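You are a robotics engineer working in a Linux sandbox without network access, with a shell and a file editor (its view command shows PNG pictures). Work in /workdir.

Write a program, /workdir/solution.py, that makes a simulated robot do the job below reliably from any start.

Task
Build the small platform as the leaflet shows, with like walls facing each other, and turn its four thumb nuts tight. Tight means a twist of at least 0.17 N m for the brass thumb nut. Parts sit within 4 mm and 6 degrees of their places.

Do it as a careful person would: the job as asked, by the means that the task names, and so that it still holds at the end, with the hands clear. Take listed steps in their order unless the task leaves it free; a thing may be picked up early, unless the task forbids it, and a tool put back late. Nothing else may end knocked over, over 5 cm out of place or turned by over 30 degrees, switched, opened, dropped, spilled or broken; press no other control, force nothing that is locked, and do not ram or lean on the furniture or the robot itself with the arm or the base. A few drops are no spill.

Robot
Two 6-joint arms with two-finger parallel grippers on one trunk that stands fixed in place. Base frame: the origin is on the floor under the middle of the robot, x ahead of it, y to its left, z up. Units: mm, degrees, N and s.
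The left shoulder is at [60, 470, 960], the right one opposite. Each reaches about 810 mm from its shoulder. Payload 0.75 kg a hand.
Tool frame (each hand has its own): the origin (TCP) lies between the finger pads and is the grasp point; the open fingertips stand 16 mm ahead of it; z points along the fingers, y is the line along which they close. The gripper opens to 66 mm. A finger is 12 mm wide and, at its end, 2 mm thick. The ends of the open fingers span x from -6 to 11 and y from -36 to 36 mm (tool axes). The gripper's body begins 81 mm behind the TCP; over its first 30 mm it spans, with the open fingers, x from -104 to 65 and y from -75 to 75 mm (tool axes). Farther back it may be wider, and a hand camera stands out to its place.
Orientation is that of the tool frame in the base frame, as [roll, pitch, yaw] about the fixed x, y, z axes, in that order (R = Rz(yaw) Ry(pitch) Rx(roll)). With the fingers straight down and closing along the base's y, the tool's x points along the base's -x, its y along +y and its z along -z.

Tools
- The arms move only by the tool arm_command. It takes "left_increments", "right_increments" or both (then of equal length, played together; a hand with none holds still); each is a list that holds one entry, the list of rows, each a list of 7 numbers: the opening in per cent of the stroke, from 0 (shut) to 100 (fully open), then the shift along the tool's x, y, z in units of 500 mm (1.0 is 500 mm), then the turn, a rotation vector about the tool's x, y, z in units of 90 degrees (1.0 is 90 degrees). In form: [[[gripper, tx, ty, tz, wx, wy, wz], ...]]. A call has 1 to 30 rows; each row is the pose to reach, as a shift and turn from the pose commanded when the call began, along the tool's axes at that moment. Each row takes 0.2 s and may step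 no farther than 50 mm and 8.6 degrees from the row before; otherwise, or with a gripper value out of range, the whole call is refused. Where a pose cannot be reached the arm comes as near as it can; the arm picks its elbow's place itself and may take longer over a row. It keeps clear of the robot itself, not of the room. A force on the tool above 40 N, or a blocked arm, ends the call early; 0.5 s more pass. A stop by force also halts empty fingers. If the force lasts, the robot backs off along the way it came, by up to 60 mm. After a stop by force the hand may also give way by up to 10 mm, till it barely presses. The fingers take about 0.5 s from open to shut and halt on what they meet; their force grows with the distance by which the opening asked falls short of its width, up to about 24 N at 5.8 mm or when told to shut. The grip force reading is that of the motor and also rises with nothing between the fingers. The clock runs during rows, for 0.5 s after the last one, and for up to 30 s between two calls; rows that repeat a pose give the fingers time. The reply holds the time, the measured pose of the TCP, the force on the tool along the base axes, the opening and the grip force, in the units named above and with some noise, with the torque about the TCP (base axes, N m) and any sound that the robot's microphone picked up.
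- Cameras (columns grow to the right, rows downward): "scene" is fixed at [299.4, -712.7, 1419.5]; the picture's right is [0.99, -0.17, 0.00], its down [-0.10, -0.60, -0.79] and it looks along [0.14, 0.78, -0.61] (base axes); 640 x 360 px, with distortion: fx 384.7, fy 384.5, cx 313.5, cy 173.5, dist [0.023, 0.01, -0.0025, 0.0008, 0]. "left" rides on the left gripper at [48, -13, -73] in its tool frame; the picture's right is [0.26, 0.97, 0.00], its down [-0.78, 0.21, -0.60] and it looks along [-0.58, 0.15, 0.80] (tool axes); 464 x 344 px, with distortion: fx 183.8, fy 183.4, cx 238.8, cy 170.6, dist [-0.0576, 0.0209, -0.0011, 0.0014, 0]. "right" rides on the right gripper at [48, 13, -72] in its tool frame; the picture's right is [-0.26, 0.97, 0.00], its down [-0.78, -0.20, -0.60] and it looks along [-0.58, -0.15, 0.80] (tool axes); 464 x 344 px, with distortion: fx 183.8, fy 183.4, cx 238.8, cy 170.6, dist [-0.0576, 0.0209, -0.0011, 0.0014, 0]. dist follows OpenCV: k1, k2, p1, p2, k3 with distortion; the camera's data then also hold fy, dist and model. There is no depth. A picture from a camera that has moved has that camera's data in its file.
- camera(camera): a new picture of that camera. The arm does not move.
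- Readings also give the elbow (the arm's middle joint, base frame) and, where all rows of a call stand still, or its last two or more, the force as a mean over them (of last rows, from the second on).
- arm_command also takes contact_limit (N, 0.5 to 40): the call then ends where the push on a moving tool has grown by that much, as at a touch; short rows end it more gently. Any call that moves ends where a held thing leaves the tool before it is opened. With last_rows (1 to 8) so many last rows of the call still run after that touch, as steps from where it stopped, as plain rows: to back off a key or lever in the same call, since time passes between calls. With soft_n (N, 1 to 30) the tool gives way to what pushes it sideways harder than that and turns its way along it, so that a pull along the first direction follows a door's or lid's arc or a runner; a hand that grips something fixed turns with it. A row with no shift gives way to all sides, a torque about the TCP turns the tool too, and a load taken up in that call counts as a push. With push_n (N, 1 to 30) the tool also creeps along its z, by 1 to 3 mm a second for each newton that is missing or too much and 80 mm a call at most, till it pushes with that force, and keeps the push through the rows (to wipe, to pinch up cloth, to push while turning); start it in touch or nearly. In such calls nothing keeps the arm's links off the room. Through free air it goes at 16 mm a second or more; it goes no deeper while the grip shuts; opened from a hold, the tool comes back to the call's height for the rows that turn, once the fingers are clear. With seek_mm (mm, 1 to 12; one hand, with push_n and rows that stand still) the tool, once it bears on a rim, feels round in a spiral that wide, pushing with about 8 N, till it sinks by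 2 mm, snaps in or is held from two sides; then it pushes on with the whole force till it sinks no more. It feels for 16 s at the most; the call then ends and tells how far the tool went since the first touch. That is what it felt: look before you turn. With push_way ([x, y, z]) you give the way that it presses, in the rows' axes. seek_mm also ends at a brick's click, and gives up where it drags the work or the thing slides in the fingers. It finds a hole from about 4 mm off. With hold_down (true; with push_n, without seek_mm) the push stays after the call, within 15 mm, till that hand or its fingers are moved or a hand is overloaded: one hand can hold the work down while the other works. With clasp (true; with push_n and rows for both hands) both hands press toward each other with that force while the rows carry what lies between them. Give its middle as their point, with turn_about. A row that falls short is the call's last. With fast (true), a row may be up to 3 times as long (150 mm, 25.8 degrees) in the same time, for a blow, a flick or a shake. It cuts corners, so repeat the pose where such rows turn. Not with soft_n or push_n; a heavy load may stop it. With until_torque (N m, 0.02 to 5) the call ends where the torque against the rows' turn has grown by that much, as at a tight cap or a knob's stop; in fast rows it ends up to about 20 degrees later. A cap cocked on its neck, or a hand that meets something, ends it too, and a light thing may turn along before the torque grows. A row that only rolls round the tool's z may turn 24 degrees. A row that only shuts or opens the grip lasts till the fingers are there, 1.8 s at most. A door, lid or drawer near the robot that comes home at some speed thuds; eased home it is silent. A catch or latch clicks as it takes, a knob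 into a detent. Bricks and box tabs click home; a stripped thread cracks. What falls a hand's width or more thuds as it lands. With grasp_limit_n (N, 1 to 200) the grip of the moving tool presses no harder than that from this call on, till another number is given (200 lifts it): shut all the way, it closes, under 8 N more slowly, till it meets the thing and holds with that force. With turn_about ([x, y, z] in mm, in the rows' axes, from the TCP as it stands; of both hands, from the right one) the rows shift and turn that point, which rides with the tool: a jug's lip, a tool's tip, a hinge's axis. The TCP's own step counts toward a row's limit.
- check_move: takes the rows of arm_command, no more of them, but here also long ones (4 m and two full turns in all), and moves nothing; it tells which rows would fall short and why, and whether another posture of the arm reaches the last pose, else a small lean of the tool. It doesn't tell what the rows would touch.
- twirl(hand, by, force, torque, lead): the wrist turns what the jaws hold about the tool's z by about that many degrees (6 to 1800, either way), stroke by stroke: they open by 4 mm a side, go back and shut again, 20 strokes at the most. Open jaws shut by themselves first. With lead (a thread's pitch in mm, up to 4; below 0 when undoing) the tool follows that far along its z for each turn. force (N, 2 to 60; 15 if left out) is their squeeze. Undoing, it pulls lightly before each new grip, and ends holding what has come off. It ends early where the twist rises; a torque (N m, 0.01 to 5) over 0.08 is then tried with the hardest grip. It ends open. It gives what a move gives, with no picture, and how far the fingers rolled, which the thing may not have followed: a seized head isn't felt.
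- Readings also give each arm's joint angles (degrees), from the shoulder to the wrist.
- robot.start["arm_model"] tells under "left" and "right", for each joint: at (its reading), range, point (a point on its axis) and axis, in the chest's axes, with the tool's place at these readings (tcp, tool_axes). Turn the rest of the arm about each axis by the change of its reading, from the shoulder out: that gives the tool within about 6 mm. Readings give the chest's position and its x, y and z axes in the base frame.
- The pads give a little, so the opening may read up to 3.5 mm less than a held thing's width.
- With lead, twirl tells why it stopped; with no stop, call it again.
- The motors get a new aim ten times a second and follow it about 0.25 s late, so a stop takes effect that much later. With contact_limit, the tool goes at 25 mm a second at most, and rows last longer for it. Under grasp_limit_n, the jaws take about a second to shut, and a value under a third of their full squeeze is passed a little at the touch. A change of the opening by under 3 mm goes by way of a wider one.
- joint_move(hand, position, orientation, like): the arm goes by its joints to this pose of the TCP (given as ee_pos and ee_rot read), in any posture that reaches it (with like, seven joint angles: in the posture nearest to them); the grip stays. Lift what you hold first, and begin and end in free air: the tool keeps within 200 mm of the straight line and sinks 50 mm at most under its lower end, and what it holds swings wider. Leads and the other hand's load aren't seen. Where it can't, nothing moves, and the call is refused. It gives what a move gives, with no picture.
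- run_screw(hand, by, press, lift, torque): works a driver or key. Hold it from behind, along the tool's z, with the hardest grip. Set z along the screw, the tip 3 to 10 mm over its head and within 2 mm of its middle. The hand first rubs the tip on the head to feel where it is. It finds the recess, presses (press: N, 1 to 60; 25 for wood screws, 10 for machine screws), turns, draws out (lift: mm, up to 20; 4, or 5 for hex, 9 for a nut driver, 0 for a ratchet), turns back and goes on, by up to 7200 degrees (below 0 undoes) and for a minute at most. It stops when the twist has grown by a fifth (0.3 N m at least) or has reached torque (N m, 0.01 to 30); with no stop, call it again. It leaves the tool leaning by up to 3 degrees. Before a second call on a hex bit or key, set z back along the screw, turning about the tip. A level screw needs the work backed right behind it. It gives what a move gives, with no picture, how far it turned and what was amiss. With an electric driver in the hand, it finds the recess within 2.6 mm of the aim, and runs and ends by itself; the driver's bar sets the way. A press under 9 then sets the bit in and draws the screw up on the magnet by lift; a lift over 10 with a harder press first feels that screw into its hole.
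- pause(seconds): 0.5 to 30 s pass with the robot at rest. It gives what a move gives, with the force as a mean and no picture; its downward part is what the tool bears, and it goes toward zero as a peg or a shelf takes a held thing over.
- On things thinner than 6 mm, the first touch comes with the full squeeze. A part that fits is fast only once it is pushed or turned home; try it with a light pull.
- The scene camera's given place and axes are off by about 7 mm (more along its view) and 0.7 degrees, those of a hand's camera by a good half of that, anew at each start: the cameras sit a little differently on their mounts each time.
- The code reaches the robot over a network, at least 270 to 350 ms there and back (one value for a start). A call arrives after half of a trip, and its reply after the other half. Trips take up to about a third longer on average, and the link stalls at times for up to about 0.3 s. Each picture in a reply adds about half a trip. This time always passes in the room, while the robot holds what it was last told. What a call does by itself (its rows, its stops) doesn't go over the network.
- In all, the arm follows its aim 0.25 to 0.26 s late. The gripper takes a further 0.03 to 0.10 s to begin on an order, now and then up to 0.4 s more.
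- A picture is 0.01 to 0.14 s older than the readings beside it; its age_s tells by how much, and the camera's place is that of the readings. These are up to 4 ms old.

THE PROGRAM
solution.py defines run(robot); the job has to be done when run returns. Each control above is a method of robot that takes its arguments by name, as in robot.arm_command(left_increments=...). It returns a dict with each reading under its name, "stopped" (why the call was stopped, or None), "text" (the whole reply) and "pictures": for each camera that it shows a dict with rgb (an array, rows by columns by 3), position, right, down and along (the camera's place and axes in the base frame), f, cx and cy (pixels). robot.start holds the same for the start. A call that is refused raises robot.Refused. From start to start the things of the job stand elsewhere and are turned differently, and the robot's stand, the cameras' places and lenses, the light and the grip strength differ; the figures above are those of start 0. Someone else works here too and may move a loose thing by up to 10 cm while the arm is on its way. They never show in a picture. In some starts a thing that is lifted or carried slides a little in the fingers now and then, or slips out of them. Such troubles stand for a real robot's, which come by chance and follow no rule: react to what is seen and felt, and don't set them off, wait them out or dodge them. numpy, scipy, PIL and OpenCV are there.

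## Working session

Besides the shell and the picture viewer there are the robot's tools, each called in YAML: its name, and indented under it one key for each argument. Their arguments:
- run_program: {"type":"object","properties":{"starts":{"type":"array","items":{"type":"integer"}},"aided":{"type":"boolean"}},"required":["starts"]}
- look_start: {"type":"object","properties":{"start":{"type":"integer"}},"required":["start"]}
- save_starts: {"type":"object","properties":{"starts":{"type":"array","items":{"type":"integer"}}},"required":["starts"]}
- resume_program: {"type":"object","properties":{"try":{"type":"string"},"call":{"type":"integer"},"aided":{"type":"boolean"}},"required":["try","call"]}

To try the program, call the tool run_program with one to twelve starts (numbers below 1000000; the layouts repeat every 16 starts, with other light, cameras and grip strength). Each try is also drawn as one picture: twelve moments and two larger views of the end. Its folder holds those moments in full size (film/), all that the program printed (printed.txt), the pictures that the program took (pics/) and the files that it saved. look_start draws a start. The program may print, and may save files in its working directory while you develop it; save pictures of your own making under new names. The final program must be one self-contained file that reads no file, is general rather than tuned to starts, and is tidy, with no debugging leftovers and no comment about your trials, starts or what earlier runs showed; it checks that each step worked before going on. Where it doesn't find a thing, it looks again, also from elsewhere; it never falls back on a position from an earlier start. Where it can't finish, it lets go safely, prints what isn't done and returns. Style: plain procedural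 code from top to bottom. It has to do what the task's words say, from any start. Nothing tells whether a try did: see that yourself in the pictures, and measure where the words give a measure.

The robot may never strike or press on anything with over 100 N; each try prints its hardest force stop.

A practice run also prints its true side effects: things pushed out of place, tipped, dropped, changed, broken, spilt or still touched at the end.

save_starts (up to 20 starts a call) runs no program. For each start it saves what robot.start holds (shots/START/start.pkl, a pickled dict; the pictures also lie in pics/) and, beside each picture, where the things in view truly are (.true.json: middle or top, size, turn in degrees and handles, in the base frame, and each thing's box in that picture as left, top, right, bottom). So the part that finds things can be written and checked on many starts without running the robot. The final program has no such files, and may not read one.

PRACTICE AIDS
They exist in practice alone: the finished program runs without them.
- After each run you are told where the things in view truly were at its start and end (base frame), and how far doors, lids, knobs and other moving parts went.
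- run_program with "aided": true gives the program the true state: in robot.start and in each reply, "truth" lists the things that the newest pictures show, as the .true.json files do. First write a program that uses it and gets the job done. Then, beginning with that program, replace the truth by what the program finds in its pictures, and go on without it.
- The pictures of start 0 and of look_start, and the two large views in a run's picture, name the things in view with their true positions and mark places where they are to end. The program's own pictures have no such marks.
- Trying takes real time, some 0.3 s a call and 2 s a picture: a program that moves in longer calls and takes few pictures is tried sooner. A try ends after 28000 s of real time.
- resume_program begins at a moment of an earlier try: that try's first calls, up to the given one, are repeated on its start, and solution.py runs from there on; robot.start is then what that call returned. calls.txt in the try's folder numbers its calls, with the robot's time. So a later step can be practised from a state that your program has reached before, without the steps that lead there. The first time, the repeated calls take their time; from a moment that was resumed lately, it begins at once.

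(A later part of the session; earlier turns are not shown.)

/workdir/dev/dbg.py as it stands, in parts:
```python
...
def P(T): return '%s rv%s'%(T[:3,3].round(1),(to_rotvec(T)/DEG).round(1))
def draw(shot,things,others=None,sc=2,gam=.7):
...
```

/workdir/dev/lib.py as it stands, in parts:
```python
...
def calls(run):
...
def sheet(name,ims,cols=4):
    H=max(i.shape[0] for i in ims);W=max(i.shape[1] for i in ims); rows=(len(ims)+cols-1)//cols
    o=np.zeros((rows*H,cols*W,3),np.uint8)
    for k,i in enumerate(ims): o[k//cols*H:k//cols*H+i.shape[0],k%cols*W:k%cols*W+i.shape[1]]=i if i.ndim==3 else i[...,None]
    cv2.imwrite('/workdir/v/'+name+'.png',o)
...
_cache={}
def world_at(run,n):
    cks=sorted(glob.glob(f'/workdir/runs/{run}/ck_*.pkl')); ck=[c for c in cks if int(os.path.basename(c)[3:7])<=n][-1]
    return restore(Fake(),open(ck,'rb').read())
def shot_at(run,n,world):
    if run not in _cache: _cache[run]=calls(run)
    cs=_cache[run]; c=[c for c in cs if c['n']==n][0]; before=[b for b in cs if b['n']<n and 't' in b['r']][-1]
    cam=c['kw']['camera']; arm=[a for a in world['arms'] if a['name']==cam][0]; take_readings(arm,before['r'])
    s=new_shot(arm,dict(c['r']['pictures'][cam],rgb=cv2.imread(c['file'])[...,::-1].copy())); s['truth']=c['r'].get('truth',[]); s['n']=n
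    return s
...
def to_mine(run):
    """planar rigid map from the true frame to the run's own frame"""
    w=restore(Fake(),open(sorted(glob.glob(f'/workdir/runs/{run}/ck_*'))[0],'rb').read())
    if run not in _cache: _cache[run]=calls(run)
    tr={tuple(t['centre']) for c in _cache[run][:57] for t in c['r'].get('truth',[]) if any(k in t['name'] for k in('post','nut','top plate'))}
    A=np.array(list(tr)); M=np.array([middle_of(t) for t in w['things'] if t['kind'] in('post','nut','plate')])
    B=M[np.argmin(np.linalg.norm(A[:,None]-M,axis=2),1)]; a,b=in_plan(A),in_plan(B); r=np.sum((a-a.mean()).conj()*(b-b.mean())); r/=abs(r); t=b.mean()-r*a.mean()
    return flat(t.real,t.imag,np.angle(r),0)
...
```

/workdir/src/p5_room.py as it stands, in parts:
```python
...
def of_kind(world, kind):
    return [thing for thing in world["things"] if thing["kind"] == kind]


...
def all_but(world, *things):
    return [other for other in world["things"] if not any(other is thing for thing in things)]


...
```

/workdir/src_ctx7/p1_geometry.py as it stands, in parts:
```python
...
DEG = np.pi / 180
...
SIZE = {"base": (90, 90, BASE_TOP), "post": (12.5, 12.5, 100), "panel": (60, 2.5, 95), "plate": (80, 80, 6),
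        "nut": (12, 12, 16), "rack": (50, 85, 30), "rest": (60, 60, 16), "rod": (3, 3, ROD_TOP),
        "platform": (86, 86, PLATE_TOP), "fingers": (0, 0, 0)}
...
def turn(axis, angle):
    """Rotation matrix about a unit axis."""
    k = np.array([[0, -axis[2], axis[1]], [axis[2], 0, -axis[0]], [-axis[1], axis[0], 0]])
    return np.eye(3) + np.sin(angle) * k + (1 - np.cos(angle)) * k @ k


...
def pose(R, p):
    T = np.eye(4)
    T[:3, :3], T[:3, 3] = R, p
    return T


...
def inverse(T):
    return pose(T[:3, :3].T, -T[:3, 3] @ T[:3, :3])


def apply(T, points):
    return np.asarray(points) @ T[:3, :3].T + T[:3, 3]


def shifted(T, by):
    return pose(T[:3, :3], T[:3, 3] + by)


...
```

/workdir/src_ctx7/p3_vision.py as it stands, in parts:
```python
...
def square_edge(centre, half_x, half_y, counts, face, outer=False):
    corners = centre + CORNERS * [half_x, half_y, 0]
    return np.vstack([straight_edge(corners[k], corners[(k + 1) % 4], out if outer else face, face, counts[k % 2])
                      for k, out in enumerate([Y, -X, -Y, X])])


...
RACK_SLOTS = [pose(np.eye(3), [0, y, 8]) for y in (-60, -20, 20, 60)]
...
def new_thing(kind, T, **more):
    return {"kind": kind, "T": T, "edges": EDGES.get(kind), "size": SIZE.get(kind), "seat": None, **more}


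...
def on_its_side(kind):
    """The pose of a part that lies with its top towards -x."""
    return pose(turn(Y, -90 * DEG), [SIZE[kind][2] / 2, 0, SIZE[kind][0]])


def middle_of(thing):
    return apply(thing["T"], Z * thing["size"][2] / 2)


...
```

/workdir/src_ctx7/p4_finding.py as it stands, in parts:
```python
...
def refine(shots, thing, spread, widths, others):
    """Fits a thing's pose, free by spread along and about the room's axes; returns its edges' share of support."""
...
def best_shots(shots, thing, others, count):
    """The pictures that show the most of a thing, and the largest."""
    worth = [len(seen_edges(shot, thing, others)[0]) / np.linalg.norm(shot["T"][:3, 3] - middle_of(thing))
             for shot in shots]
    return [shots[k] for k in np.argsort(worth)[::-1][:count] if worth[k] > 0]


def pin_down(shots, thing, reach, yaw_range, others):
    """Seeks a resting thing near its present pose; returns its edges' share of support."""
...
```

View /workdir/v/t.png

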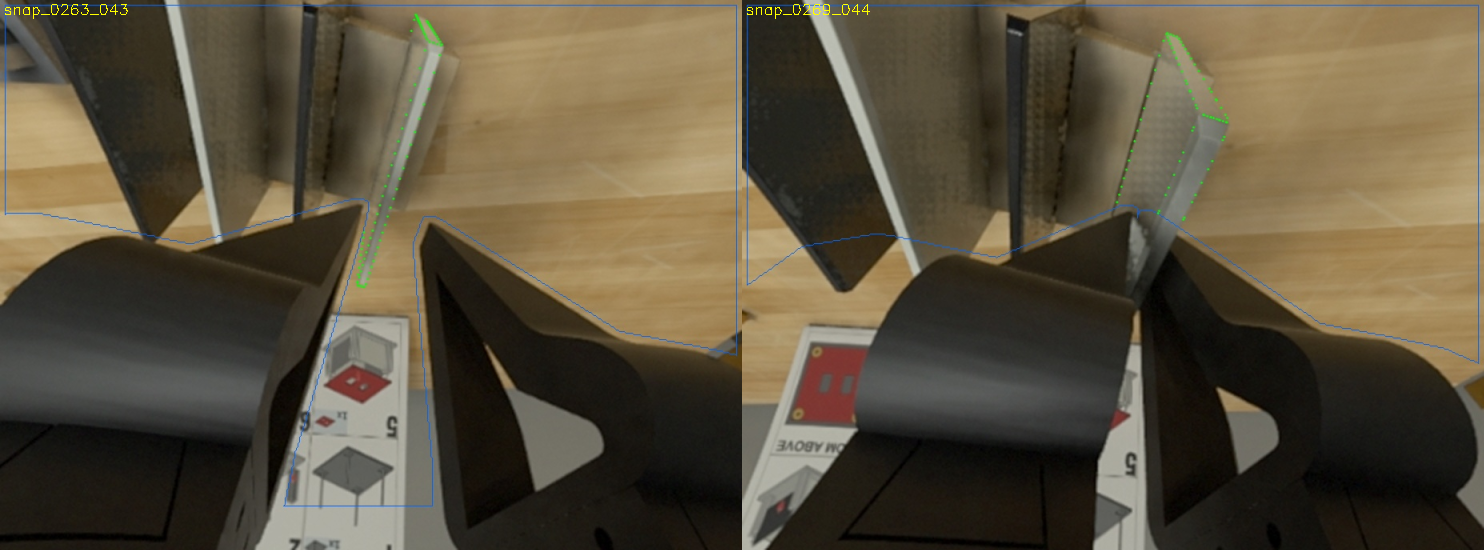

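run_program:
  starts: [0,1,2,3,4,5,6,7,8,9,10,11]
  aided: true

```text
start 0: the program ran to its end; ended at 337 s after 168 calls; force stops 0; side effects: kit wall on the floor; kit wall on the floor; kit wall on the floor; kit wall was dropped, not set down; kit wall was dropped, not set down; kit wall was dropped, not set down; picture: runs/030_start0/film.png
truly, at the start (base frame, mm): platform base middle [629.0, 114.0, 805.0], turned 162.0 degrees; slotted post middle [703.0, -185.0, 790.0], turned 110.0 degrees; slotted post middle [462.0, -140.0, 790.0], turned 53.0 degrees; slotted post middle [384.0, -180.0, 790.0], turned 93.0 degrees; slotted post middle [464.0, -2.0, 790.0], turned -15.0 degrees; white wall panel middle [534.0, 441.0, 795.0], turned 1.0 degrees; black wall panel middle [535.0, 401.0, 795.0], turned 1.0 degrees; black wall panel middle [536.0, 321.0, 795.0], turned 1.0 degrees; white wall panel middle [535.0, 361.0, 795.0], turned 1.0 degrees; top plate middle [570.0, -277.0, 759.0], turned -88.0 degrees; brass thumb nut middle [445.0, 96.0, 748.0], turned 90.0 degrees; brass thumb nut middle [451.0, 163.0, 748.0], turned -175.0 degrees; brass thumb nut middle [540.0, -81.0, 748.0], turned 131.0 degrees; brass thumb nut middle [558.0, -145.0, 748.0], turned 67.0 degrees; panel rack middle [535.0, 381.0, 755.0], turned -89.0 degrees
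truly, at the end (base frame, mm): platform base middle [629.0, 114.0, 805.0], turned 162.0 degrees; slotted post middle [703.0, -185.0, 790.0], turned 110.0 degrees; slotted post middle [462.0, -140.0, 790.0], turned 53.0 degrees; slotted post middle [384.0, -180.0, 790.0], turned 93.0 degrees; slotted post middle [464.0, -2.0, 790.0], turned -15.0 degrees; black wall panel middle [520.0, 323.0, 795.0], turned 1.0 degrees; top plate middle [570.0, -277.0, 759.0], turned -88.0 degrees; brass thumb nut middle [445.0, 96.0, 748.0], turned 90.0 degrees; brass thumb nut middle [451.0, 163.0, 748.0], turned -175.0 degrees; brass thumb nut middle [540.0, -81.0, 748.0], turned 131.0 degrees; brass thumb nut middle [558.0, -145.0, 748.0], turned 67.0 degrees; panel rack middle [535.0, 381.0, 755.0], turned -89.0 degrees; leaflet middle [870.0, 169.0, 873.0], turned -85.0 degrees
gone 3 row 1 call 107 [('b', 184.0, 667.0, 10.0, 63.0, 95), ('b', 536.0, 321.0, 795.0, 1.0, 0)] -> [('b', 516.0, 321.0, 795.0, 1.0, 0)]
gone 3 row 1 call 126 [('b', 516.0, 321.0, 795.0, 1.0, 0)] -> [('b', 520.0, 323.0, 795.0, 1.0, 4)]

start 1: the program ran to its end; ended at 328 s after 168 calls; force stops 0; side effects: kit wall on the floor; picture: runs/030_start1/film.png
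truly, at the start (base frame, mm): platform base middle [498.0, -3.0, 805.0], turned 142.0 degrees; slotted post middle [288.0, -148.0, 790.0], turned -106.0 degrees; slotted post middle [389.0, -251.0, 790.0], turned 4.0 degrees; slotted post middle [439.0, -168.0, 790.0], turned -29.0 degrees; slotted post middle [459.0, -223.0, 790.0], turned -137.0 degrees; white wall panel middle [500.0, 317.0, 795.0], turned -9.0 degrees; black wall panel middle [494.0, 277.0, 795.0], turned -9.0 degrees; black wall panel middle [481.0, 198.0, 795.0], turned -9.0 degrees; white wall panel middle [488.0, 238.0, 795.0], turned -9.0 degrees; top plate middle [467.0, -384.0, 759.0], turned -76.0 degrees; brass thumb nut middle [295.0, 294.0, 748.0], turned -32.0 degrees; brass thumb nut middle [302.0, 88.0, 748.0], turned 166.0 degrees; brass thumb nut middle [293.0, -310.0, 748.0], turned -9.0 degrees; brass thumb nut middle [556.0, -199.0, 748.0], turned -97.0 degrees; plate rest middle [467.0, -384.0, 748.0], turned -76.0 degrees; panel rack middle [491.0, 258.0, 755.0], turned -99.0 degrees
truly, at the end (base frame, mm): platform base middle [498.0, -3.0, 805.0], turned 142.0 degrees; slotted post middle [288.0, -148.0, 790.0], turned -106.0 degrees; slotted post middle [389.0, -251.0, 790.0], turned 4.0 degrees; slotted post middle [439.0, -168.0, 790.0], turned -29.0 degrees; slotted post middle [459.0, -223.0, 790.0], turned -137.0 degrees; black wall panel middle [494.0, 277.0, 795.0], turned -9.0 degrees; black wall panel middle [481.0, 198.0, 795.0], turned -9.0 degrees; white wall panel middle [470.0, 243.0, 795.0], turned -9.0 degrees; top plate middle [467.0, -384.0, 759.0], turned -76.0 degrees; brass thumb nut middle [295.0, 294.0, 748.0], turned -32.0 degrees; brass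 thumb nut middle [302.0, 88.0, 748.0], turned 166.0 degrees; brass thumb nut middle [293.0, -310.0, 748.0], turned -9.0 degrees; brass thumb nut middle [556.0, -199.0, 748.0], turned -97.0 degrees; panel rack middle [491.0, 258.0, 755.0], turned -99.0 degrees; plate rest middle [467.0, -384.0, 748.0], turned -76.0 degrees
gone 1 row 2 call 86 [('w', 117.0, 644.0, 6.0, -119.0, 90), ('w', 488.0, 238.0, 795.0, -9.0, 0)] -> [('w', 480.0, 239.0, 795.0, -9.0, 0)]
gone 1 row 1 call 105 [('w', 480.0, 239.0, 795.0, -9.0, 0)] -> [('w', 474.0, 240.0, 795.0, -9.0, 0)]
gone 1 row 1 call 126 [('w', 474.0, 240.0, 795.0, -9.0, 0)] -> [('w', 470.0, 243.0, 795.0, -9.0, 4)]

start 2: the program ran to its end; ended at 388 s after 217 calls; force stops 0; side effects: kit wall on the floor; kit wall on the floor; picture: runs/030_start2/film.png
truly, at the start (base frame, mm): platform base middle [525.0, 30.0, 805.0], turned 177.0 degrees; slotted post middle [622.0, 176.0, 790.0], turned -140.0 degrees; slotted post middle [360.0, -82.0, 790.0], turned -99.0 degrees; slotted post middle [343.0, 18.0, 790.0], turned 69.0 degrees; slotted post middle [340.0, -168.0, 790.0], turned -85.0 degrees; white wall panel middle [515.0, 323.0, 795.0], turned -20.0 degrees; black wall panel middle [501.0, 285.0, 795.0], turned -20.0 degrees; black wall panel middle [473.0, 210.0, 795.0], turned -20.0 degrees; white wall panel middle [487.0, 248.0, 795.0], turned -20.0 degrees; top plate middle [557.0, -303.0, 759.0], turned -122.0 degrees; brass thumb nut middle [430.0, 434.0, 748.0], turned -143.0 degrees; brass thumb nut middle [345.0, 382.0, 748.0], turned 100.0 degrees; brass thumb nut middle [354.0, -353.0, 748.0], turned -8.0 degrees; brass thumb nut middle [667.0, -158.0, 748.0], turned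 -138.0 degrees; panel rack middle [494.0, 267.0, 755.0], turned -110.0 degrees
truly, at the end (base frame, mm): platform base middle [525.0, 30.0, 805.0], turned 177.0 degrees; slotted post middle [622.0, 176.0, 790.0], turned -140.0 degrees; slotted post middle [360.0, -82.0, 790.0], turned -99.0 degrees; slotted post middle [343.0, 18.0, 790.0], turned 69.0 degrees; slotted post middle [340.0, -168.0, 790.0], turned -85.0 degrees; black wall panel middle [526.0, 321.0, 772.0], turned -20.0 degrees; black wall panel middle [472.0, 209.0, 795.0], turned -20.0 degrees; top plate middle [557.0, -303.0, 759.0], turned -122.0 degrees; brass thumb nut middle [430.0, 434.0, 748.0], turned -143.0 degrees; brass thumb nut middle [345.0, 382.0, 748.0], turned 100.0 degrees; brass thumb nut middle [354.0, -353.0, 748.0], turned -8.0 degrees; brass thumb nut middle [667.0, -158.0, 748.0], turned -138.0 degrees; panel rack middle [493.0, 265.0, 755.0], turned -110.0 degrees; leaflet middle [814.0, 105.0, 873.0], turned -97.0 degrees
gone 2 row 0 call 98 [('b', 501.0, 285.0, 795.0, -20.0, 0), ('w', -38.0, 449.0, 6.0, -30.0, 90)] -> [('b', 497.0, 287.0, 795.0, -20.0, 0)]
gone 2 row 1 call 117 [('b', 497.0, 287.0, 795.0, -20.0, 0)] -> [('b', 494.0, 288.0, 795.0, -20.0, 0)]
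gone 2 row 0 call 137 [('b', 494.0, 288.0, 795.0, -20.0, 0)] -> [('b', 507.0, 281.0, 796.0, -21.0, 2)]
gone 2 row 1 call 156 [('b', 507.0, 281.0, 796.0, -21.0, 2), ('b', 473.0, 210.0, 795.0, -20.0, 0), ('p', 494.0, 267.0, 755.0, -110.0, 0)] -> [('b', 504.0, 281.0, 796.0, -20.0, 2), ('b', 472.0, 209.0, 795.0, -20.0, 0), ('p', 493.0, 265.0, 755.0, -110.0, 0)]
gone 2 row 2 call 175 [('b', 504.0, 281.0, 796.0, -20.0, 2)] -> [('b', 526.0, 321.0, 772.0, -20.0, 90)]

start 3: the program ran to its end; ended at 286 s after 146 calls; force stops 0; side effects: kit wall on the floor; picture: runs/030_start3/film.png
truly, at the start (base frame, mm): platform base middle [468.0, 16.0, 805.0], turned -94.0 degrees; slotted post middle [531.0, -173.0, 790.0], turned 3.0 degrees; slotted post middle [487.0, -118.0, 790.0], turned 44.0 degrees; slotted post middle [350.0, -306.0, 790.0], turned -78.0 degrees; slotted post middle [283.0, -86.0, 790.0], turned -30.0 degrees; white wall panel middle [408.0, 288.0, 795.0], turned -1.0 degrees; black wall panel middle [407.0, 248.0, 795.0], turned -1.0 degrees; black wall panel middle [406.0, 168.0, 795.0], turned -1.0 degrees; white wall panel middle [407.0, 208.0, 795.0], turned -1.0 degrees; top plate middle [570.0, -403.0, 759.0], turned -102.0 degrees; brass thumb nut middle [318.0, 55.0, 748.0], turned 40.0 degrees; brass thumb nut middle [526.0, 153.0, 748.0], turned -131.0 degrees; brass thumb nut middle [640.0, -161.0, 748.0], turned 88.0 degrees; brass thumb nut middle [591.0, -193.0, 748.0], turned 31.0 degrees; panel rack middle [407.0, 228.0, 755.0], turned -91.0 degrees; plate rest middle [570.0, -403.0, 748.0], turned -102.0 degrees
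truly, at the end (base frame, mm): platform base middle [468.0, 16.0, 805.0], turned -94.0 degrees; slotted post middle [531.0, -173.0, 790.0], turned 3.0 degrees; slotted post middle [487.0, -118.0, 790.0], turned 44.0 degrees; slotted post middle [350.0, -306.0, 790.0], turned -78.0 degrees; slotted post middle [283.0, -86.0, 790.0], turned -30.0 degrees; black wall panel middle [407.0, 248.0, 795.0], turned -1.0 degrees; black wall panel middle [406.0, 168.0, 795.0], turned -1.0 degrees; white wall panel middle [406.0, 210.0, 795.0], turned -1.0 degrees; top plate middle [570.0, -403.0, 759.0], turned -102.0 degrees; brass thumb nut middle [318.0, 55.0, 748.0], turned 40.0 degrees; brass thumb nut middle [526.0, 153.0, 748.0], turned -131.0 degrees; brass thumb nut middle [640.0, -161.0, 748.0], turned 88.0 degrees; brass thumb nut middle [591.0, -193.0, 748.0], turned 31.0 degrees; panel rack middle [407.0, 228.0, 755.0], turned -91.0 degrees; leaflet middle [743.0, 110.0, 873.0], turned -95.0 degrees; plate rest middle [570.0, -403.0, 748.0], turned -102.0 degrees
gone 1 row 0 call 85 [('w', 9.0, 256.0, 38.0, -92.0, 90), ('w', 407.0, 208.0, 795.0, -1.0, 0)] -> [('w', 407.0, 207.0, 795.0, -1.0, 0)]
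gone 1 row 1 call 104 [('w', 407.0, 207.0, 795.0, -1.0, 0)] -> [('w', 406.0, 210.0, 795.0, -1.0, 4)]

start 4: the program ran to its end; ended at 332 s after 176 calls; force stops 0; side effects: none; picture: runs/030_start4/film.png
truly, at the start (base frame, mm): platform base middle [553.0, 23.0, 805.0], turned 24.0 degrees; slotted post middle [461.0, -166.0, 790.0], turned 40.0 degrees; slotted post middle [636.0, -173.0, 790.0], turned 15.0 degrees; slotted post middle [392.0, -8.0, 790.0], turned -132.0 degrees; slotted post middle [767.0, -235.0, 790.0], turned -83.0 degrees; white wall panel middle [555.0, 324.0, 795.0], turned -14.0 degrees; black wall panel middle [545.0, 285.0, 795.0], turned -14.0 degrees; black wall panel middle [526.0, 207.0, 795.0], turned -14.0 degrees; white wall panel middle [536.0, 246.0, 795.0], turned -14.0 degrees; top plate middle [405.0, -382.0, 759.0], turned -62.0 degrees; brass thumb nut middle [419.0, 223.0, 748.0], turned -162.0 degrees; brass thumb nut middle [354.0, 226.0, 748.0], turned 55.0 degrees; brass thumb nut middle [331.0, 125.0, 748.0], turned -174.0 degrees; brass thumb nut middle [367.0, 68.0, 748.0], turned 73.0 degrees; plate rest middle [405.0, -382.0, 748.0], turned -62.0 degrees; panel rack middle [540.0, 266.0, 755.0], turned -104.0 degrees
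truly, at the end (base frame, mm): platform base middle [553.0, 23.0, 805.0], turned 24.0 degrees; slotted post middle [461.0, -166.0, 790.0], turned 40.0 degrees; slotted post middle [636.0, -173.0, 790.0], turned 15.0 degrees; slotted post middle [392.0, -8.0, 790.0], turned -132.0 degrees; slotted post middle [767.0, -235.0, 790.0], turned -83.0 degrees; white wall panel middle [552.0, 324.0, 795.0], turned -14.0 degrees; black wall panel middle [545.0, 285.0, 795.0], turned -14.0 degrees; black wall panel middle [526.0, 205.0, 795.0], turned -14.0 degrees; white wall panel middle [510.0, 231.0, 808.0], turned -14.0 degrees; top plate middle [405.0, -382.0, 759.0], turned -62.0 degrees; brass thumb nut middle [419.0, 223.0, 748.0], turned -162.0 degrees; brass thumb nut middle [354.0, 226.0, 748.0], turned 55.0 degrees; brass thumb nut middle [331.0, 125.0, 748.0], turned -174.0 degrees; brass thumb nut middle [367.0, 68.0, 748.0], turned 73.0 degrees; panel rack middle [540.0, 266.0, 755.0], turned -104.0 degrees; plate rest middle [405.0, -382.0, 748.0], turned -62.0 degrees
gone 0 row 0 call 75 [('w', 555.0, 324.0, 795.0, -14.0, 0)] -> [('w', 552.0, 324.0, 795.0, -14.0, 0)]
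gone 0 row 2 call 95 [('w', 536.0, 246.0, 795.0, -14.0, 0)] -> [('w', 528.0, 248.0, 795.0, -14.0, 0)]
gone 0 row 2 call 115 [('w', 528.0, 248.0, 795.0, -14.0, 0)] -> [('w', 522.0, 250.0, 795.0, -14.0, 0)]
gone 0 row 2 call 134 [('b', 526.0, 207.0, 795.0, -14.0, 0), ('w', 522.0, 250.0, 795.0, -14.0, 0)] -> [('b', 526.0, 205.0, 795.0, -14.0, 4), ('w', 510.0, 231.0, 808.0, -14.0, 29)]

start 5: the program ran to its end; ended at 296 s after 152 calls; force stops 0; side effects: kit wall was dropped, not set down; kit wall was dropped, not set down; kit wall was dropped, not set down; picture: runs/030_start5/film.png
truly, at the start (base frame, mm): platform base middle [554.0, 116.0, 805.0], turned 102.0 degrees; slotted post middle [380.0, -201.0, 790.0], turned -172.0 degrees; slotted post middle [395.0, -142.0, 790.0], turned -93.0 degrees; slotted post middle [315.0, -161.0, 790.0], turned -97.0 degrees; slotted post middle [299.0, 102.0, 790.0], turned 28.0 degrees; white wall panel middle [490.0, 402.0, 795.0], turned -13.0 degrees; black wall panel middle [481.0, 363.0, 795.0], turned -13.0 degrees; black wall panel middle [463.0, 285.0, 795.0], turned -13.0 degrees; white wall panel middle [472.0, 324.0, 795.0], turned -13.0 degrees; top plate middle [395.0, -335.0, 759.0], turned -107.0 degrees; brass thumb nut middle [370.0, 221.0, 748.0], turned -25.0 degrees; brass thumb nut middle [359.0, 380.0, 748.0], turned -175.0 degrees; brass thumb nut middle [502.0, -35.0, 748.0], turned -69.0 degrees; brass thumb nut middle [417.0, -91.0, 748.0], turned -3.0 degrees; plate rest middle [395.0, -335.0, 748.0], turned -107.0 degrees; panel rack middle [477.0, 344.0, 755.0], turned -103.0 degrees
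truly, at the end (base frame, mm): platform base middle [554.0, 116.0, 805.0], turned 102.0 degrees; slotted post middle [380.0, -201.0, 790.0], turned -172.0 degrees; slotted post middle [395.0, -142.0, 790.0], turned -93.0 degrees; slotted post middle [315.0, -161.0, 790.0], turned -97.0 degrees; slotted post middle [299.0, 102.0, 790.0], turned 28.0 degrees; black wall panel middle [478.0, 364.0, 795.0], turned -13.0 degrees; top plate middle [395.0, -335.0, 759.0], turned -107.0 degrees; brass thumb nut middle [370.0, 221.0, 748.0], turned -25.0 degrees; brass thumb nut middle [359.0, 380.0, 748.0], turned -175.0 degrees; brass thumb nut middle [502.0, -35.0, 748.0], turned -69.0 degrees; brass thumb nut middle [417.0, -91.0, 748.0], turned -3.0 degrees; panel rack middle [477.0, 344.0, 755.0], turned -103.0 degrees; plate rest middle [395.0, -335.0, 748.0], turned -107.0 degrees; leaflet middle [784.0, 179.0, 873.0], turned -89.0 degrees
gone 3 row 2 call 110 [('b', 481.0, 363.0, 795.0, -13.0, 0)] -> [('b', 478.0, 364.0, 795.0, -13.0, 0)]

start 6: the program ran to its end; ended at 226 s after 117 calls; force stops 0; side effects: none; picture: runs/030_start6/film.png
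truly, at the start (base frame, mm): platform base middle [496.0, 74.0, 805.0], turned -93.0 degrees; slotted post middle [583.0, -118.0, 790.0], turned -43.0 degrees; slotted post middle [463.0, -148.0, 790.0], turned -101.0 degrees; slotted post middle [457.0, 272.0, 790.0], turned 50.0 degrees; slotted post middle [318.0, -38.0, 790.0], turned -111.0 degrees; white wall panel middle [587.0, 365.0, 795.0], turned -4.0 degrees; black wall panel middle [584.0, 326.0, 795.0], turned -4.0 degrees; black wall panel middle [579.0, 246.0, 795.0], turned -4.0 degrees; white wall panel middle [582.0, 286.0, 795.0], turned -4.0 degrees; top plate middle [468.0, -317.0, 759.0], turned -66.0 degrees; brass thumb nut middle [471.0, 375.0, 748.0], turned -131.0 degrees; brass thumb nut middle [401.0, 473.0, 748.0], turned -140.0 degrees; brass thumb nut middle [315.0, 18.0, 748.0], turned -22.0 degrees; brass thumb nut middle [638.0, -31.0, 748.0], turned -75.0 degrees; panel rack middle [583.0, 306.0, 755.0], turned -94.0 degrees
truly, at the end (base frame, mm): platform base middle [496.0, 74.0, 805.0], turned -93.0 degrees; slotted post middle [583.0, -118.0, 790.0], turned -43.0 degrees; slotted post middle [463.0, -148.0, 790.0], turned -101.0 degrees; slotted post middle [457.0, 272.0, 790.0], turned 50.0 degrees; slotted post middle [318.0, -38.0, 790.0], turned -111.0 degrees; white wall panel middle [581.0, 364.0, 796.0], turned -4.0 degrees; black wall panel middle [584.0, 326.0, 795.0], turned -4.0 degrees; black wall panel middle [579.0, 246.0, 795.0], turned -4.0 degrees; white wall panel middle [582.0, 286.0, 795.0], turned -4.0 degrees; top plate middle [468.0, -317.0, 759.0], turned -66.0 degrees; brass thumb nut middle [471.0, 375.0, 748.0], turned -131.0 degrees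; brass thumb nut middle [401.0, 473.0, 748.0], turned -140.0 degrees; brass thumb nut middle [315.0, 18.0, 748.0], turned -22.0 degrees; brass thumb nut middle [638.0, -31.0, 748.0], turned -75.0 degrees; panel rack middle [583.0, 306.0, 755.0], turned -94.0 degrees; plate rest middle [468.0, -317.0, 748.0], turned -66.0 degrees
gone 0 row 1 call 75 [('w', 587.0, 365.0, 795.0, -4.0, 0)] -> [('w', 581.0, 364.0, 796.0, -4.0, 3)]

start 7: the program ran to its end; ended at 342 s after 193 calls; force stops 0; side effects: none; picture: runs/030_start7/film.png
truly, at the start (base frame, mm): platform base middle [504.0, 149.0, 805.0], turned 8.0 degrees; slotted post middle [347.0, -40.0, 790.0], turned -85.0 degrees; slotted post middle [302.0, 120.0, 790.0], turned -119.0 degrees; slotted post middle [595.0, 15.0, 790.0], turned -21.0 degrees; slotted post middle [354.0, 232.0, 790.0], turned 131.0 degrees; white wall panel middle [525.0, 441.0, 795.0], turned -12.0 degrees; black wall panel middle [516.0, 402.0, 795.0], turned -12.0 degrees; black wall panel middle [499.0, 324.0, 795.0], turned -12.0 degrees; white wall panel middle [508.0, 363.0, 795.0], turned -12.0 degrees; top plate middle [401.0, -218.0, 759.0], turned -80.0 degrees; brass thumb nut middle [409.0, 314.0, 748.0], turned 96.0 degrees; brass thumb nut middle [321.0, 71.0, 748.0], turned -24.0 degrees; brass thumb nut middle [232.0, -92.0, 748.0], turned 99.0 degrees; brass thumb nut middle [280.0, -43.0, 748.0], turned 30.0 degrees; panel rack middle [512.0, 382.0, 755.0], turned -102.0 degrees; leaflet middle [743.0, 128.0, 873.0], turned -87.0 degrees
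truly, at the end (base frame, mm): platform base middle [504.0, 149.0, 805.0], turned 8.0 degrees; slotted post middle [347.0, -40.0, 790.0], turned -85.0 degrees; slotted post middle [302.0, 120.0, 790.0], turned -119.0 degrees; slotted post middle [595.0, 15.0, 790.0], turned -21.0 degrees; slotted post middle [354.0, 232.0, 790.0], turned 131.0 degrees; white wall panel middle [508.0, 444.0, 795.0], turned -13.0 degrees; black wall panel middle [517.0, 404.0, 795.0], turned -12.0 degrees; black wall panel middle [499.0, 324.0, 795.0], turned -12.0 degrees; white wall panel middle [497.0, 386.0, 808.0], turned -12.0 degrees; top plate middle [401.0, -218.0, 759.0], turned -80.0 degrees; brass thumb nut middle [409.0, 314.0, 748.0], turned 96.0 degrees; brass thumb nut middle [321.0, 71.0, 748.0], turned -24.0 degrees; brass thumb nut middle [232.0, -92.0, 748.0], turned 99.0 degrees; brass thumb nut middle [280.0, -43.0, 748.0], turned 30.0 degrees; panel rack middle [512.0, 382.0, 755.0], turned -102.0 degrees; plate rest middle [401.0, -218.0, 748.0], turned -80.0 degrees
gone 0 row 1 call 75 [('w', 508.0, 363.0, 795.0, -12.0, 0)] -> [('w', 501.0, 364.0, 795.0, -12.0, 0)]
gone 0 row 0 call 94 [('w', 525.0, 441.0, 795.0, -12.0, 0)] -> [('w', 520.0, 442.0, 795.0, -12.0, 0)]
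gone 0 row 2 call 113 [('w', 520.0, 442.0, 795.0, -12.0, 0)] -> [('w', 513.0, 443.0, 795.0, -12.0, 0)]
gone 0 row 1 call 132 [('w', 513.0, 443.0, 795.0, -12.0, 0)] -> [('w', 508.0, 444.0, 795.0, -13.0, 0)]
gone 0 row 2 call 151 [('b', 516.0, 402.0, 795.0, -12.0, 0), ('w', 501.0, 364.0, 795.0, -12.0, 0)] -> [('b', 517.0, 404.0, 795.0, -12.0, 4), ('w', 497.0, 386.0, 808.0, -12.0, 28)]

start 8: the program ran to its end; ended at 341 s after 177 calls; force stops 0; side effects: kit wall on the floor; kit wall on the floor; picture: runs/030_start8/film.png
truly, at the start (base frame, mm): platform base middle [570.0, -15.0, 805.0], turned 3.0 degrees; slotted post middle [506.0, -198.0, 790.0], turned 72.0 degrees; slotted post middle [344.0, -258.0, 790.0], turned -20.0 degrees; slotted post middle [696.0, -222.0, 790.0], turned 45.0 degrees; slotted post middle [591.0, -178.0, 790.0], turned 117.0 degrees; white wall panel middle [469.0, 297.0, 795.0], turned 8.0 degrees; black wall panel middle [474.0, 257.0, 795.0], turned 8.0 degrees; black wall panel middle [485.0, 178.0, 795.0], turned 8.0 degrees; white wall panel middle [480.0, 218.0, 795.0], turned 8.0 degrees; top plate middle [396.0, -474.0, 759.0], turned -71.0 degrees; brass thumb nut middle [653.0, 240.0, 748.0], turned -78.0 degrees; brass thumb nut middle [381.0, 217.0, 748.0], turned -50.0 degrees; brass thumb nut middle [373.0, -165.0, 748.0], turned -18.0 degrees; brass thumb nut middle [447.0, -160.0, 748.0], turned -29.0 degrees; panel rack middle [477.0, 238.0, 755.0], turned -82.0 degrees
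truly, at the end (base frame, mm): platform base middle [570.0, -15.0, 805.0], turned 3.0 degrees; slotted post middle [506.0, -198.0, 790.0], turned 72.0 degrees; slotted post middle [344.0, -258.0, 790.0], turned -20.0 degrees; slotted post middle [696.0, -222.0, 790.0], turned 45.0 degrees; slotted post middle [591.0, -178.0, 790.0], turned 117.0 degrees; black wall panel middle [379.0, 261.0, 804.0], turned 8.0 degrees; black wall panel middle [485.0, 179.0, 795.0], turned 8.0 degrees; top plate middle [396.0, -474.0, 759.0], turned -71.0 degrees; brass thumb nut middle [653.0, 240.0, 748.0], turned -78.0 degrees; brass thumb nut middle [381.0, 217.0, 748.0], turned -50.0 degrees; brass thumb nut middle [373.0, -165.0, 748.0], turned -18.0 degrees; brass thumb nut middle [447.0, -160.0, 748.0], turned -29.0 degrees; panel rack middle [477.0, 239.0, 755.0], turned -82.0 degrees; plate rest middle [396.0, -474.0, 748.0], turned -71.0 degrees; leaflet middle [799.0, 47.0, 873.0], turned -91.0 degrees
gone 2 row 2 call 97 [('b', 474.0, 257.0, 795.0, 8.0, 0), ('w', 224.0, 741.0, 64.0, 148.0, 90)] -> [('b', 478.0, 260.0, 796.0, 8.0, 2)]
gone 2 row 1 call 116 [('b', 478.0, 260.0, 796.0, 8.0, 2), ('b', 485.0, 178.0, 795.0, 8.0, 0), ('p', 477.0, 238.0, 755.0, -82.0, 0)] -> [('b', 459.0, 262.0, 817.0, 8.0, 0), ('b', 485.0, 179.0, 795.0, 8.0, 0), ('p', 477.0, 239.0, 755.0, -82.0, 0)]
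gone 2 row 2 call 135 [('b', 459.0, 262.0, 817.0, 8.0, 0)] -> [('b', 379.0, 261.0, 804.0, 8.0, 20)]

start 9: the program ran to its end; ended at 341 s after 189 calls; force stops 0; side effects: none; picture: runs/030_start9/film.png
truly, at the start (base frame, mm): platform base middle [386.0, 65.0, 805.0], turned 106.0 degrees; slotted post middle [557.0, -198.0, 790.0], turned 131.0 degrees; slotted post middle [519.0, -90.0, 790.0], turned -142.0 degrees; slotted post middle [434.0, -76.0, 790.0], turned 82.0 degrees; slotted post middle [405.0, -122.0, 790.0], turned 176.0 degrees; white wall panel middle [414.0, 397.0, 795.0], turned -18.0 degrees; black wall panel middle [402.0, 359.0, 795.0], turned -18.0 degrees; black wall panel middle [377.0, 283.0, 795.0], turned -18.0 degrees; white wall panel middle [390.0, 321.0, 795.0], turned -18.0 degrees; top plate middle [345.0, -339.0, 759.0], turned -81.0 degrees; brass thumb nut middle [271.0, 208.0, 748.0], turned -91.0 degrees; brass thumb nut middle [526.0, 212.0, 748.0], turned 154.0 degrees; brass thumb nut middle [480.0, -177.0, 748.0], turned 92.0 degrees; brass thumb nut middle [327.0, -146.0, 748.0], turned -57.0 degrees; panel rack middle [396.0, 340.0, 755.0], turned -108.0 degrees; leaflet middle [726.0, 55.0, 873.0], turned -89.0 degrees
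truly, at the end (base frame, mm): platform base middle [386.0, 65.0, 805.0], turned 106.0 degrees; slotted post middle [557.0, -198.0, 790.0], turned 131.0 degrees; slotted post middle [519.0, -90.0, 790.0], turned -142.0 degrees; slotted post middle [434.0, -76.0, 790.0], turned 82.0 degrees; slotted post middle [405.0, -122.0, 790.0], turned 176.0 degrees; white wall panel middle [399.0, 401.0, 795.0], turned -18.0 degrees; black wall panel middle [402.0, 359.0, 795.0], turned -18.0 degrees; black wall panel middle [377.0, 283.0, 795.0], turned -18.0 degrees; white wall panel middle [367.0, 328.0, 795.0], turned -18.0 degrees; top plate middle [345.0, -339.0, 759.0], turned -81.0 degrees; brass thumb nut middle [271.0, 208.0, 748.0], turned -91.0 degrees; brass thumb nut middle [526.0, 212.0, 748.0], turned 154.0 degrees; brass thumb nut middle [480.0, -177.0, 748.0], turned 92.0 degrees; brass thumb nut middle [327.0, -146.0, 748.0], turned -57.0 degrees; panel rack middle [396.0, 340.0, 755.0], turned -108.0 degrees; plate rest middle [345.0, -339.0, 748.0], turned -81.0 degrees
gone 0 row 2 call 74 [('w', 414.0, 397.0, 795.0, -18.0, 0)] -> [('w', 399.0, 401.0, 795.0, -18.0, 0)]
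gone 0 row 2 call 93 [('w', 390.0, 321.0, 795.0, -18.0, 0)] -> [('w', 385.0, 322.0, 795.0, -18.0, 0)]
gone 0 row 0 call 111 [('w', 385.0, 322.0, 795.0, -18.0, 0)] -> [('w', 383.0, 323.0, 795.0, -18.0, 0)]
gone 0 row 2 call 129 [('w', 383.0, 323.0, 795.0, -18.0, 0)] -> [('w', 377.0, 324.0, 795.0, -18.0, 0)]
gone 0 row 2 call 147 [('w', 377.0, 324.0, 795.0, -18.0, 0)] -> [('w', 367.0, 328.0, 795.0, -18.0, 0)]

start 10: the program ran to its end; ended at 252 s after 127 calls; force stops 0; side effects: none; picture: runs/030_start10/film.png
truly, at the start (base frame, mm): platform base middle [471.0, 108.0, 805.0], turned -89.0 degrees; slotted post middle [313.0, -75.0, 790.0], turned 133.0 degrees; slotted post middle [451.0, -62.0, 790.0], turned 59.0 degrees; slotted post middle [629.0, 73.0, 790.0], turned 163.0 degrees; slotted post middle [400.0, -112.0, 790.0], turned -129.0 degrees; white wall panel middle [411.0, 441.0, 795.0], turned 2.0 degrees; black wall panel middle [412.0, 401.0, 795.0], turned 2.0 degrees; black wall panel middle [415.0, 321.0, 795.0], turned 2.0 degrees; white wall panel middle [414.0, 361.0, 795.0], turned 2.0 degrees; top plate middle [536.0, -292.0, 759.0], turned -95.0 degrees; brass thumb nut middle [309.0, 187.0, 748.0], turned 164.0 degrees; brass thumb nut middle [578.0, 281.0, 748.0], turned 46.0 degrees; brass thumb nut middle [559.0, -25.0, 748.0], turned -108.0 degrees; brass thumb nut middle [333.0, -184.0, 748.0], turned 119.0 degrees; panel rack middle [413.0, 381.0, 755.0], turned -88.0 degrees
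truly, at the end (base frame, mm): platform base middle [471.0, 108.0, 805.0], turned -89.0 degrees; slotted post middle [313.0, -75.0, 790.0], turned 133.0 degrees; slotted post middle [451.0, -62.0, 790.0], turned 59.0 degrees; slotted post middle [629.0, 73.0, 790.0], turned 163.0 degrees; slotted post middle [400.0, -112.0, 790.0], turned -129.0 degrees; white wall panel middle [363.0, 955.0, 742.0], turned -110.0 degrees; black wall panel middle [412.0, 401.0, 795.0], turned 2.0 degrees; black wall panel middle [415.0, 321.0, 795.0], turned 2.0 degrees; white wall panel middle [408.0, 361.0, 795.0], turned 1.0 degrees; top plate middle [536.0, -292.0, 759.0], turned -95.0 degrees; brass thumb nut middle [309.0, 187.0, 748.0], turned 164.0 degrees; brass thumb nut middle [578.0, 281.0, 748.0], turned 46.0 degrees; brass thumb nut middle [559.0, -25.0, 748.0], turned -108.0 degrees; brass thumb nut middle [333.0, -184.0, 748.0], turned 119.0 degrees; panel rack middle [413.0, 381.0, 755.0], turned -88.0 degrees
gone 1 row 1 call 85 [('w', 414.0, 361.0, 795.0, 2.0, 0)] -> [('w', 408.0, 361.0, 795.0, 1.0, 0)]

start 11: the program ran to its end; ended at 254 s after 128 calls; force stops 0; side effects: none; picture: runs/030_start11/film.png
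truly, at the start (base frame, mm): platform base middle [365.0, 150.0, 805.0], turned -3.0 degrees; slotted post middle [426.0, -137.0, 790.0], turned 134.0 degrees; slotted post middle [511.0, 40.0, 790.0], turned -24.0 degrees; slotted post middle [613.0, 123.0, 790.0], turned -83.0 degrees; slotted post middle [390.0, -74.0, 790.0], turned 32.0 degrees; white wall panel middle [516.0, 406.0, 795.0], turned -3.0 degrees; black wall panel middle [514.0, 367.0, 795.0], turned -3.0 degrees; black wall panel middle [510.0, 287.0, 795.0], turned -3.0 degrees; white wall panel middle [512.0, 327.0, 795.0], turned -3.0 degrees; top plate middle [401.0, -318.0, 759.0], turned -109.0 degrees; brass thumb nut middle [288.0, 468.0, 748.0], turned 168.0 degrees; brass thumb nut middle [317.0, 3.0, 748.0], turned -10.0 degrees; brass thumb nut middle [368.0, 7.0, 748.0], turned -114.0 degrees; panel rack middle [513.0, 347.0, 755.0], turned -93.0 degrees
truly, at the end (base frame, mm): platform base middle [365.0, 150.0, 805.0], turned -3.0 degrees; slotted post middle [426.0, -137.0, 790.0], turned 134.0 degrees; slotted post middle [511.0, 40.0, 790.0], turned -24.0 degrees; slotted post middle [613.0, 123.0, 790.0], turned -83.0 degrees; slotted post middle [390.0, -74.0, 790.0], turned 32.0 degrees; white wall panel middle [352.0, 987.0, 742.0], turned -102.0 degrees; black wall panel middle [514.0, 367.0, 795.0], turned -3.0 degrees; black wall panel middle [510.0, 287.0, 795.0], turned -3.0 degrees; white wall panel middle [505.0, 325.0, 795.0], turned -3.0 degrees; top plate middle [401.0, -318.0, 759.0], turned -109.0 degrees; brass thumb nut middle [288.0, 468.0, 748.0], turned 168.0 degrees; brass thumb nut middle [317.0, 3.0, 748.0], turned -10.0 degrees; brass thumb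 nut middle [368.0, 7.0, 748.0], turned -114.0 degrees; panel rack middle [513.0, 347.0, 755.0], turned -93.0 degrees; plate rest middle [401.0, -318.0, 748.0], turned -109.0 degrees
gone 1 row 1 call 86 [('w', 512.0, 327.0, 795.0, -3.0, 0)] -> [('w', 505.0, 325.0, 795.0, -3.0, 4)]
```

```bash
cd /workdir; grep -h "TEXT" runs/0[23]*/log.txt | grep -v "stopped" | sed 's/^\[[^]]*\]//' | cut -c1-150 | sort | uniq -c | sort -rn | head; grep "TEXT" runs/02[89]*/log.txt | grep -v "stopped" | cut -c1-150 | head -20; python3 - <<'EOF'
exec(open('/workdir/dev/lib.py').read())
for run,n in (('029_start34',270),('029_start46',167),('029_start40',539)):
    cs=calls(run)
    for c in cs[n-2:n+1]:
        r=c['r']; print(c['n'],c['name'],{k:v for k,v in r.items() if k not in('truth','pictures','text') and ('force' in k or k=='t' or not k.startswith(('left','right','chest')))})
EOF
```

```text
    185  TEXT stops so far: 2, the hardest at 42 N
     16  TEXT stops so far: 1, the hardest at 42 N
     11  TEXT heard: thud
     10  TEXT heard: thud, thud
269 camera {'stopped': None, 'taken': ''}
270 arm_command {'stopped': 'stopped in row 8 (left hand): the held thing left the tool; the commanded pose is now the measured one', 't': 621.5, 'left_wrist_force': [2.6, 1.4, 1.3], 'left_grip_force': 20.0, 'right_wrist_force': [0.0, 0.6, -0.1], 'right_grip_force': 0.0, 'stopped in row 8 (left hand)': 'the held thing left the tool; the commanded pose is now the measured one'}
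271 joint_move {'stopped': None, 't': 622.6, 'left_wrist_force': [1.7, -0.3, 0.0], 'left_grip_force': 19.7, 'right_wrist_force': [0.3, 0.2, -0.2], 'right_grip_force': 0.0}
166 camera {'stopped': None, 'taken': ''}
167 arm_command {'stopped': 'stopped in row 9 (right hand): the held thing left the tool; the commanded pose is now the measured one', 't': 410.7, 'left_wrist_force': [1.8, -0.6, 0.9], 'left_grip_force': 0.0, 'right_wrist_force': [3.4, 0.7, 0.4], 'right_grip_force': 20.9, 'stopped in row 9 (right hand)': 'the held thing left the tool; the commanded pose is now the measured one'}
168 joint_move {'stopped': None, 't': 411.9, 'left_wrist_force': [1.3, 0.4, 1.9], 'left_grip_force': 0.0, 'right_wrist_force': [-1.1, -1.9, -1.5], 'right_grip_force': 20.0}
538 arm_command {'stopped': None, 't': 1191.1, 'left_wrist_force': [0.7, -0.6, 0.6], 'left_grip_force': 0.0, 'right_wrist_force': [0.3, -1.0, 0.5], 'right_grip_force': 33.3}
539 arm_command {'stopped': 'stopped in row 7 (right hand): the held thing left the tool; the commanded pose is now the measured one', 't': 1193.9, 'left_wrist_force': [0.6, 0.1, 0.6], 'left_grip_force': 0.0, 'right_wrist_force': [-0.9, -0.8, -0.4], 'right_grip_force': 25.9, 'stopped in row 7 (right hand)': 'the held thing left the tool; the commanded pose is now the measured one'}
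540 joint_move {'stopped': 'stopped (right hand): the held thing left the tool; the commanded pose is now the measured one', 't': 1195.0, 'left_wrist_force': [0.5, -0.8, -0.2], 'left_grip_force': 0.2, 'right_wrist_force': [-0.6, -0.9, -1.0], 'right_grip_force': 25.5, 'stopped (right hand)': 'the held thing left the tool; the commanded pose is now the measured one'}
```

```bash
cd /workdir && cat > dev/h16.py <<'EOF'
exec(open('/workdir/dev/lib.py').read())
log=lambda *a:None
def panel_poses(slot):
    poses = []
    for x in sorted(range(-100, 101, 20), key=abs):
        end = np.clip(x, -SIZE["rack"][0], SIZE["rack"][0])
        for posture, half in ((np.eye(4), 60), (on_its_side("panel"), 47.5)):
            pitch = np.sign(x - end) * 8 / (abs(x - end) + half)
            poses.append(pose(turn(Y, pitch), X * end) @ shifted(posture, X * (x - end)))
        poses += [pose(turn(X, lean * DEG), [x, 0, z]) for lean, z in ((0, 22), (29, 18.5), (-29, 18.5)) if x == end]
    return [slot @ T for T in poses]
ims=[]
for st in sys.argv[2:]:
    run=sys.argv[1]+'_start'+st; cs=_cache[run]=calls(run); w=world_at(run,9999); M=to_mine(run)
    arm=[a for a in w['arms'] if a['held']][0]; p=arm['held']; arm['held']=None; p['T']=p['home']
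    last=[c['n'] for c in cs if c['name']=='camera' and c['kw']['camera']=='scene'][-1]
    shots=[shot_at(run,c['n'],w) for c in cs if c['name']=='camera' and c['n']>last]
    t0=time.time(); rack=of_kind(w,'rack')[0]; slot=min((rack['T']@s for s in RACK_SLOTS),key=lambda T:abs((inverse(T)@p['home'])[1,3]))
    res=[]; others=all_but(w,p)
    for T in panel_poses(slot):
        p['T']=T; s0=pin_down(shots,p,12,0,others); bs=best_shots(shots,p,others,8)
        s1=refine(bs,p,[3,3,3,4*DEG,6*DEG,DEG],(3,2,1.2,.8),others); res.append((s1,s0,p['T']))
    res.sort(key=lambda r:-r[0]); p['T']=res[0][2]; m=middle_of(p)
    tr=[t for t in cs[last-1]['r']['truth'] if 'wall' in t['name']]; t=min(tr,key=lambda t:np.linalg.norm(apply(M,t['centre'])-m))
    rival=[r for r in res if np.linalg.norm(apply(r[2],Z*47.5)-m)>8][0]
    print(st,p['colour'],len(shots),'sup %.2f (%.2f) rival %.2f'%(res[0][0],res[0][1],rival[0]),P(inverse(slot)@p['T']),'err',(m-apply(M,t['centre']))@slot[:3,:3],'tilt',t['tilt'],'| rival',P(inverse(slot)@rival[2]),'%.0fs'%(time.time()-t0),flush=True)
    floor=new_thing('rack',rack['T'],edges=square_edge(Z*8,50,85,(16,24),Z,True)); print('    floor %.2f'%pin_down(shots,floor,6,2*DEG,all_but(w,rack)),P(inverse(rack['T'])@floor['T']))
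    ims+=[draw(s,[p,floor],all_but(w,p,rack),1.3)[:260] for s in best_shots(shots,p,others,3)]; _cache.clear()
sheet('t'+sys.argv[2],ims,3)
EOF
(python3 dev/h16.py 030 0 1 3 5 6 9 10 > /tmp/a.txt 2>&1 &); python3 dev/h16.py 030 2 4 7 8 11; sleep 8; cat /tmp/a.txt
```

```text
2 black 18 sup 0.44 (0.34) rival 0.42 [-28.4   7.2  22.4] rv[-27.9  -3.2  -0.6] err [-31.01 -51.57  17.29] tilt 0 | rival [-9.4  6.9 21.5] rv[-27.9   0.9  -0.3] 5s
    floor 0.34 [-0.4 -2.1  0. ] rv[0.  0.  0.6]
4 white 18 sup 0.84 (0.78) rival 0.61 [21. -1. 18.] rv[-28.   -0.1   0.2] err [-0.69  0.41 -0.03] tilt 29 | rival [ 0.5 -0.7  8.4] rv[25.  -0.3  0.4] 5s
    floor 0.46 [0.7 0.1 0. ] rv[0.  0.  1.7]
7 white 18 sup 0.79 (0.47) rival 0.69 [15.7  2.9 17.5] rv[31.   0.6  0. ] err [ 0.08 -1.01 -1.75] tilt 28 | rival [1.2 1.4 7.1] rv[-24.2  -1.    0.7] 4s
    floor 0.63 [-9.8 -0.5  0. ] rv[0.  0.  1.2]
8 black 18 sup 0.87 (0.46) rival 0.60 [-78.   16.3  11.1] rv[ -0.2 -19.2  -0.2] err [ 0.3   0.13 -0.04] tilt 20 | rival [-35.6  15.2  59.3] rv[  -0.9 -103.6    0.3] 4s
    floor 0.43 [ 4.4 -0.7  0. ] rv[ 0.   0.  -0.5]
11 white 18 sup 0.87 (0.73) rival 0.64 [-6.6  1.  -0.3] rv[ 3.5 -0.2  0.5] err [ 0.47 -0.66  0.14] tilt 4 | rival [-6.7  9.1 15.1] rv[31.4  0.1  0.2] 5s
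    floor 0.38 [-1.5 -7.7  0. ] rv[0.  0.  2.7]
0 black 18 sup 0.91 (0.44) rival 0.66 [-16.2  -0.7  -1.9] rv[-3.6 -0.   0.5] err [ 0.89 -0.01 -1.46] tilt 4 | rival [-16.7   1.1   6.3] rv[-0.9  0.9  0.7] 4s
    floor 0.51 [ 7.5 -0.9  0. ] rv[0.  0.  0.2]
1 white 18 sup 0.88 (0.71) rival 0.65 [18.4  1.4  0.2] rv[4.2 0.1 0.4] err [-0.57 -0.85  0.54] tilt 4 | rival [ 3.2 -1.5 11.1] rv[-26.6  -1.5   0.1] 5s
    floor 0.41 [4.3 1.4 0. ] rv[0.  0.  1.1]
3 white 18 sup 0.85 (0.55) rival 0.64 [ 0.  -0.8 -0.3] rv[-4.2 -0.5  0.1] err [0.74 0.06 0.08] tilt 4 | rival [-1.1  6.8 13.2] rv[29.6  0.4 -0.2] 4s
    floor 0.37 [ -6.  -10.5   0. ] rv[ 0.   0.  -0.8]
5 black 18 sup 0.89 (0.78) rival 0.57 [ 3.4 -0.1 -1.7] rv[0.  0.1 0. ] err [ 0.1   0.36 -1.24] tilt 0 | rival [ 5.5 -1.3  7.5] rv[-2.1 -3.8 -0.1] 4s
    floor 0.49 [-0.6 -9.4  0. ] rv[0. 0. 0.]
6 white 18 sup 0.82 (0.67) rival 0.61 [-6.5  0.7 -0.3] rv[3.2 0.  0.1] err [ 0.18  0.08 -0.86] tilt 3 | rival [-0.7  7.  11.9] rv[29.8  0.1  0.1] 6s
    floor 0.41 [ 0.6 -1.7  0. ] rv[0.  0.  0.8]
9 white 18 sup 0.82 (0.77) rival 0.60 [24.5 -0.3  0.2] rv[0.1 0.2 0.3] err [0.   0.03 0.74] tilt 0 | rival [ 2.8 -5.3 12.1] rv[-28.7  -0.3   0.2] 4s
```

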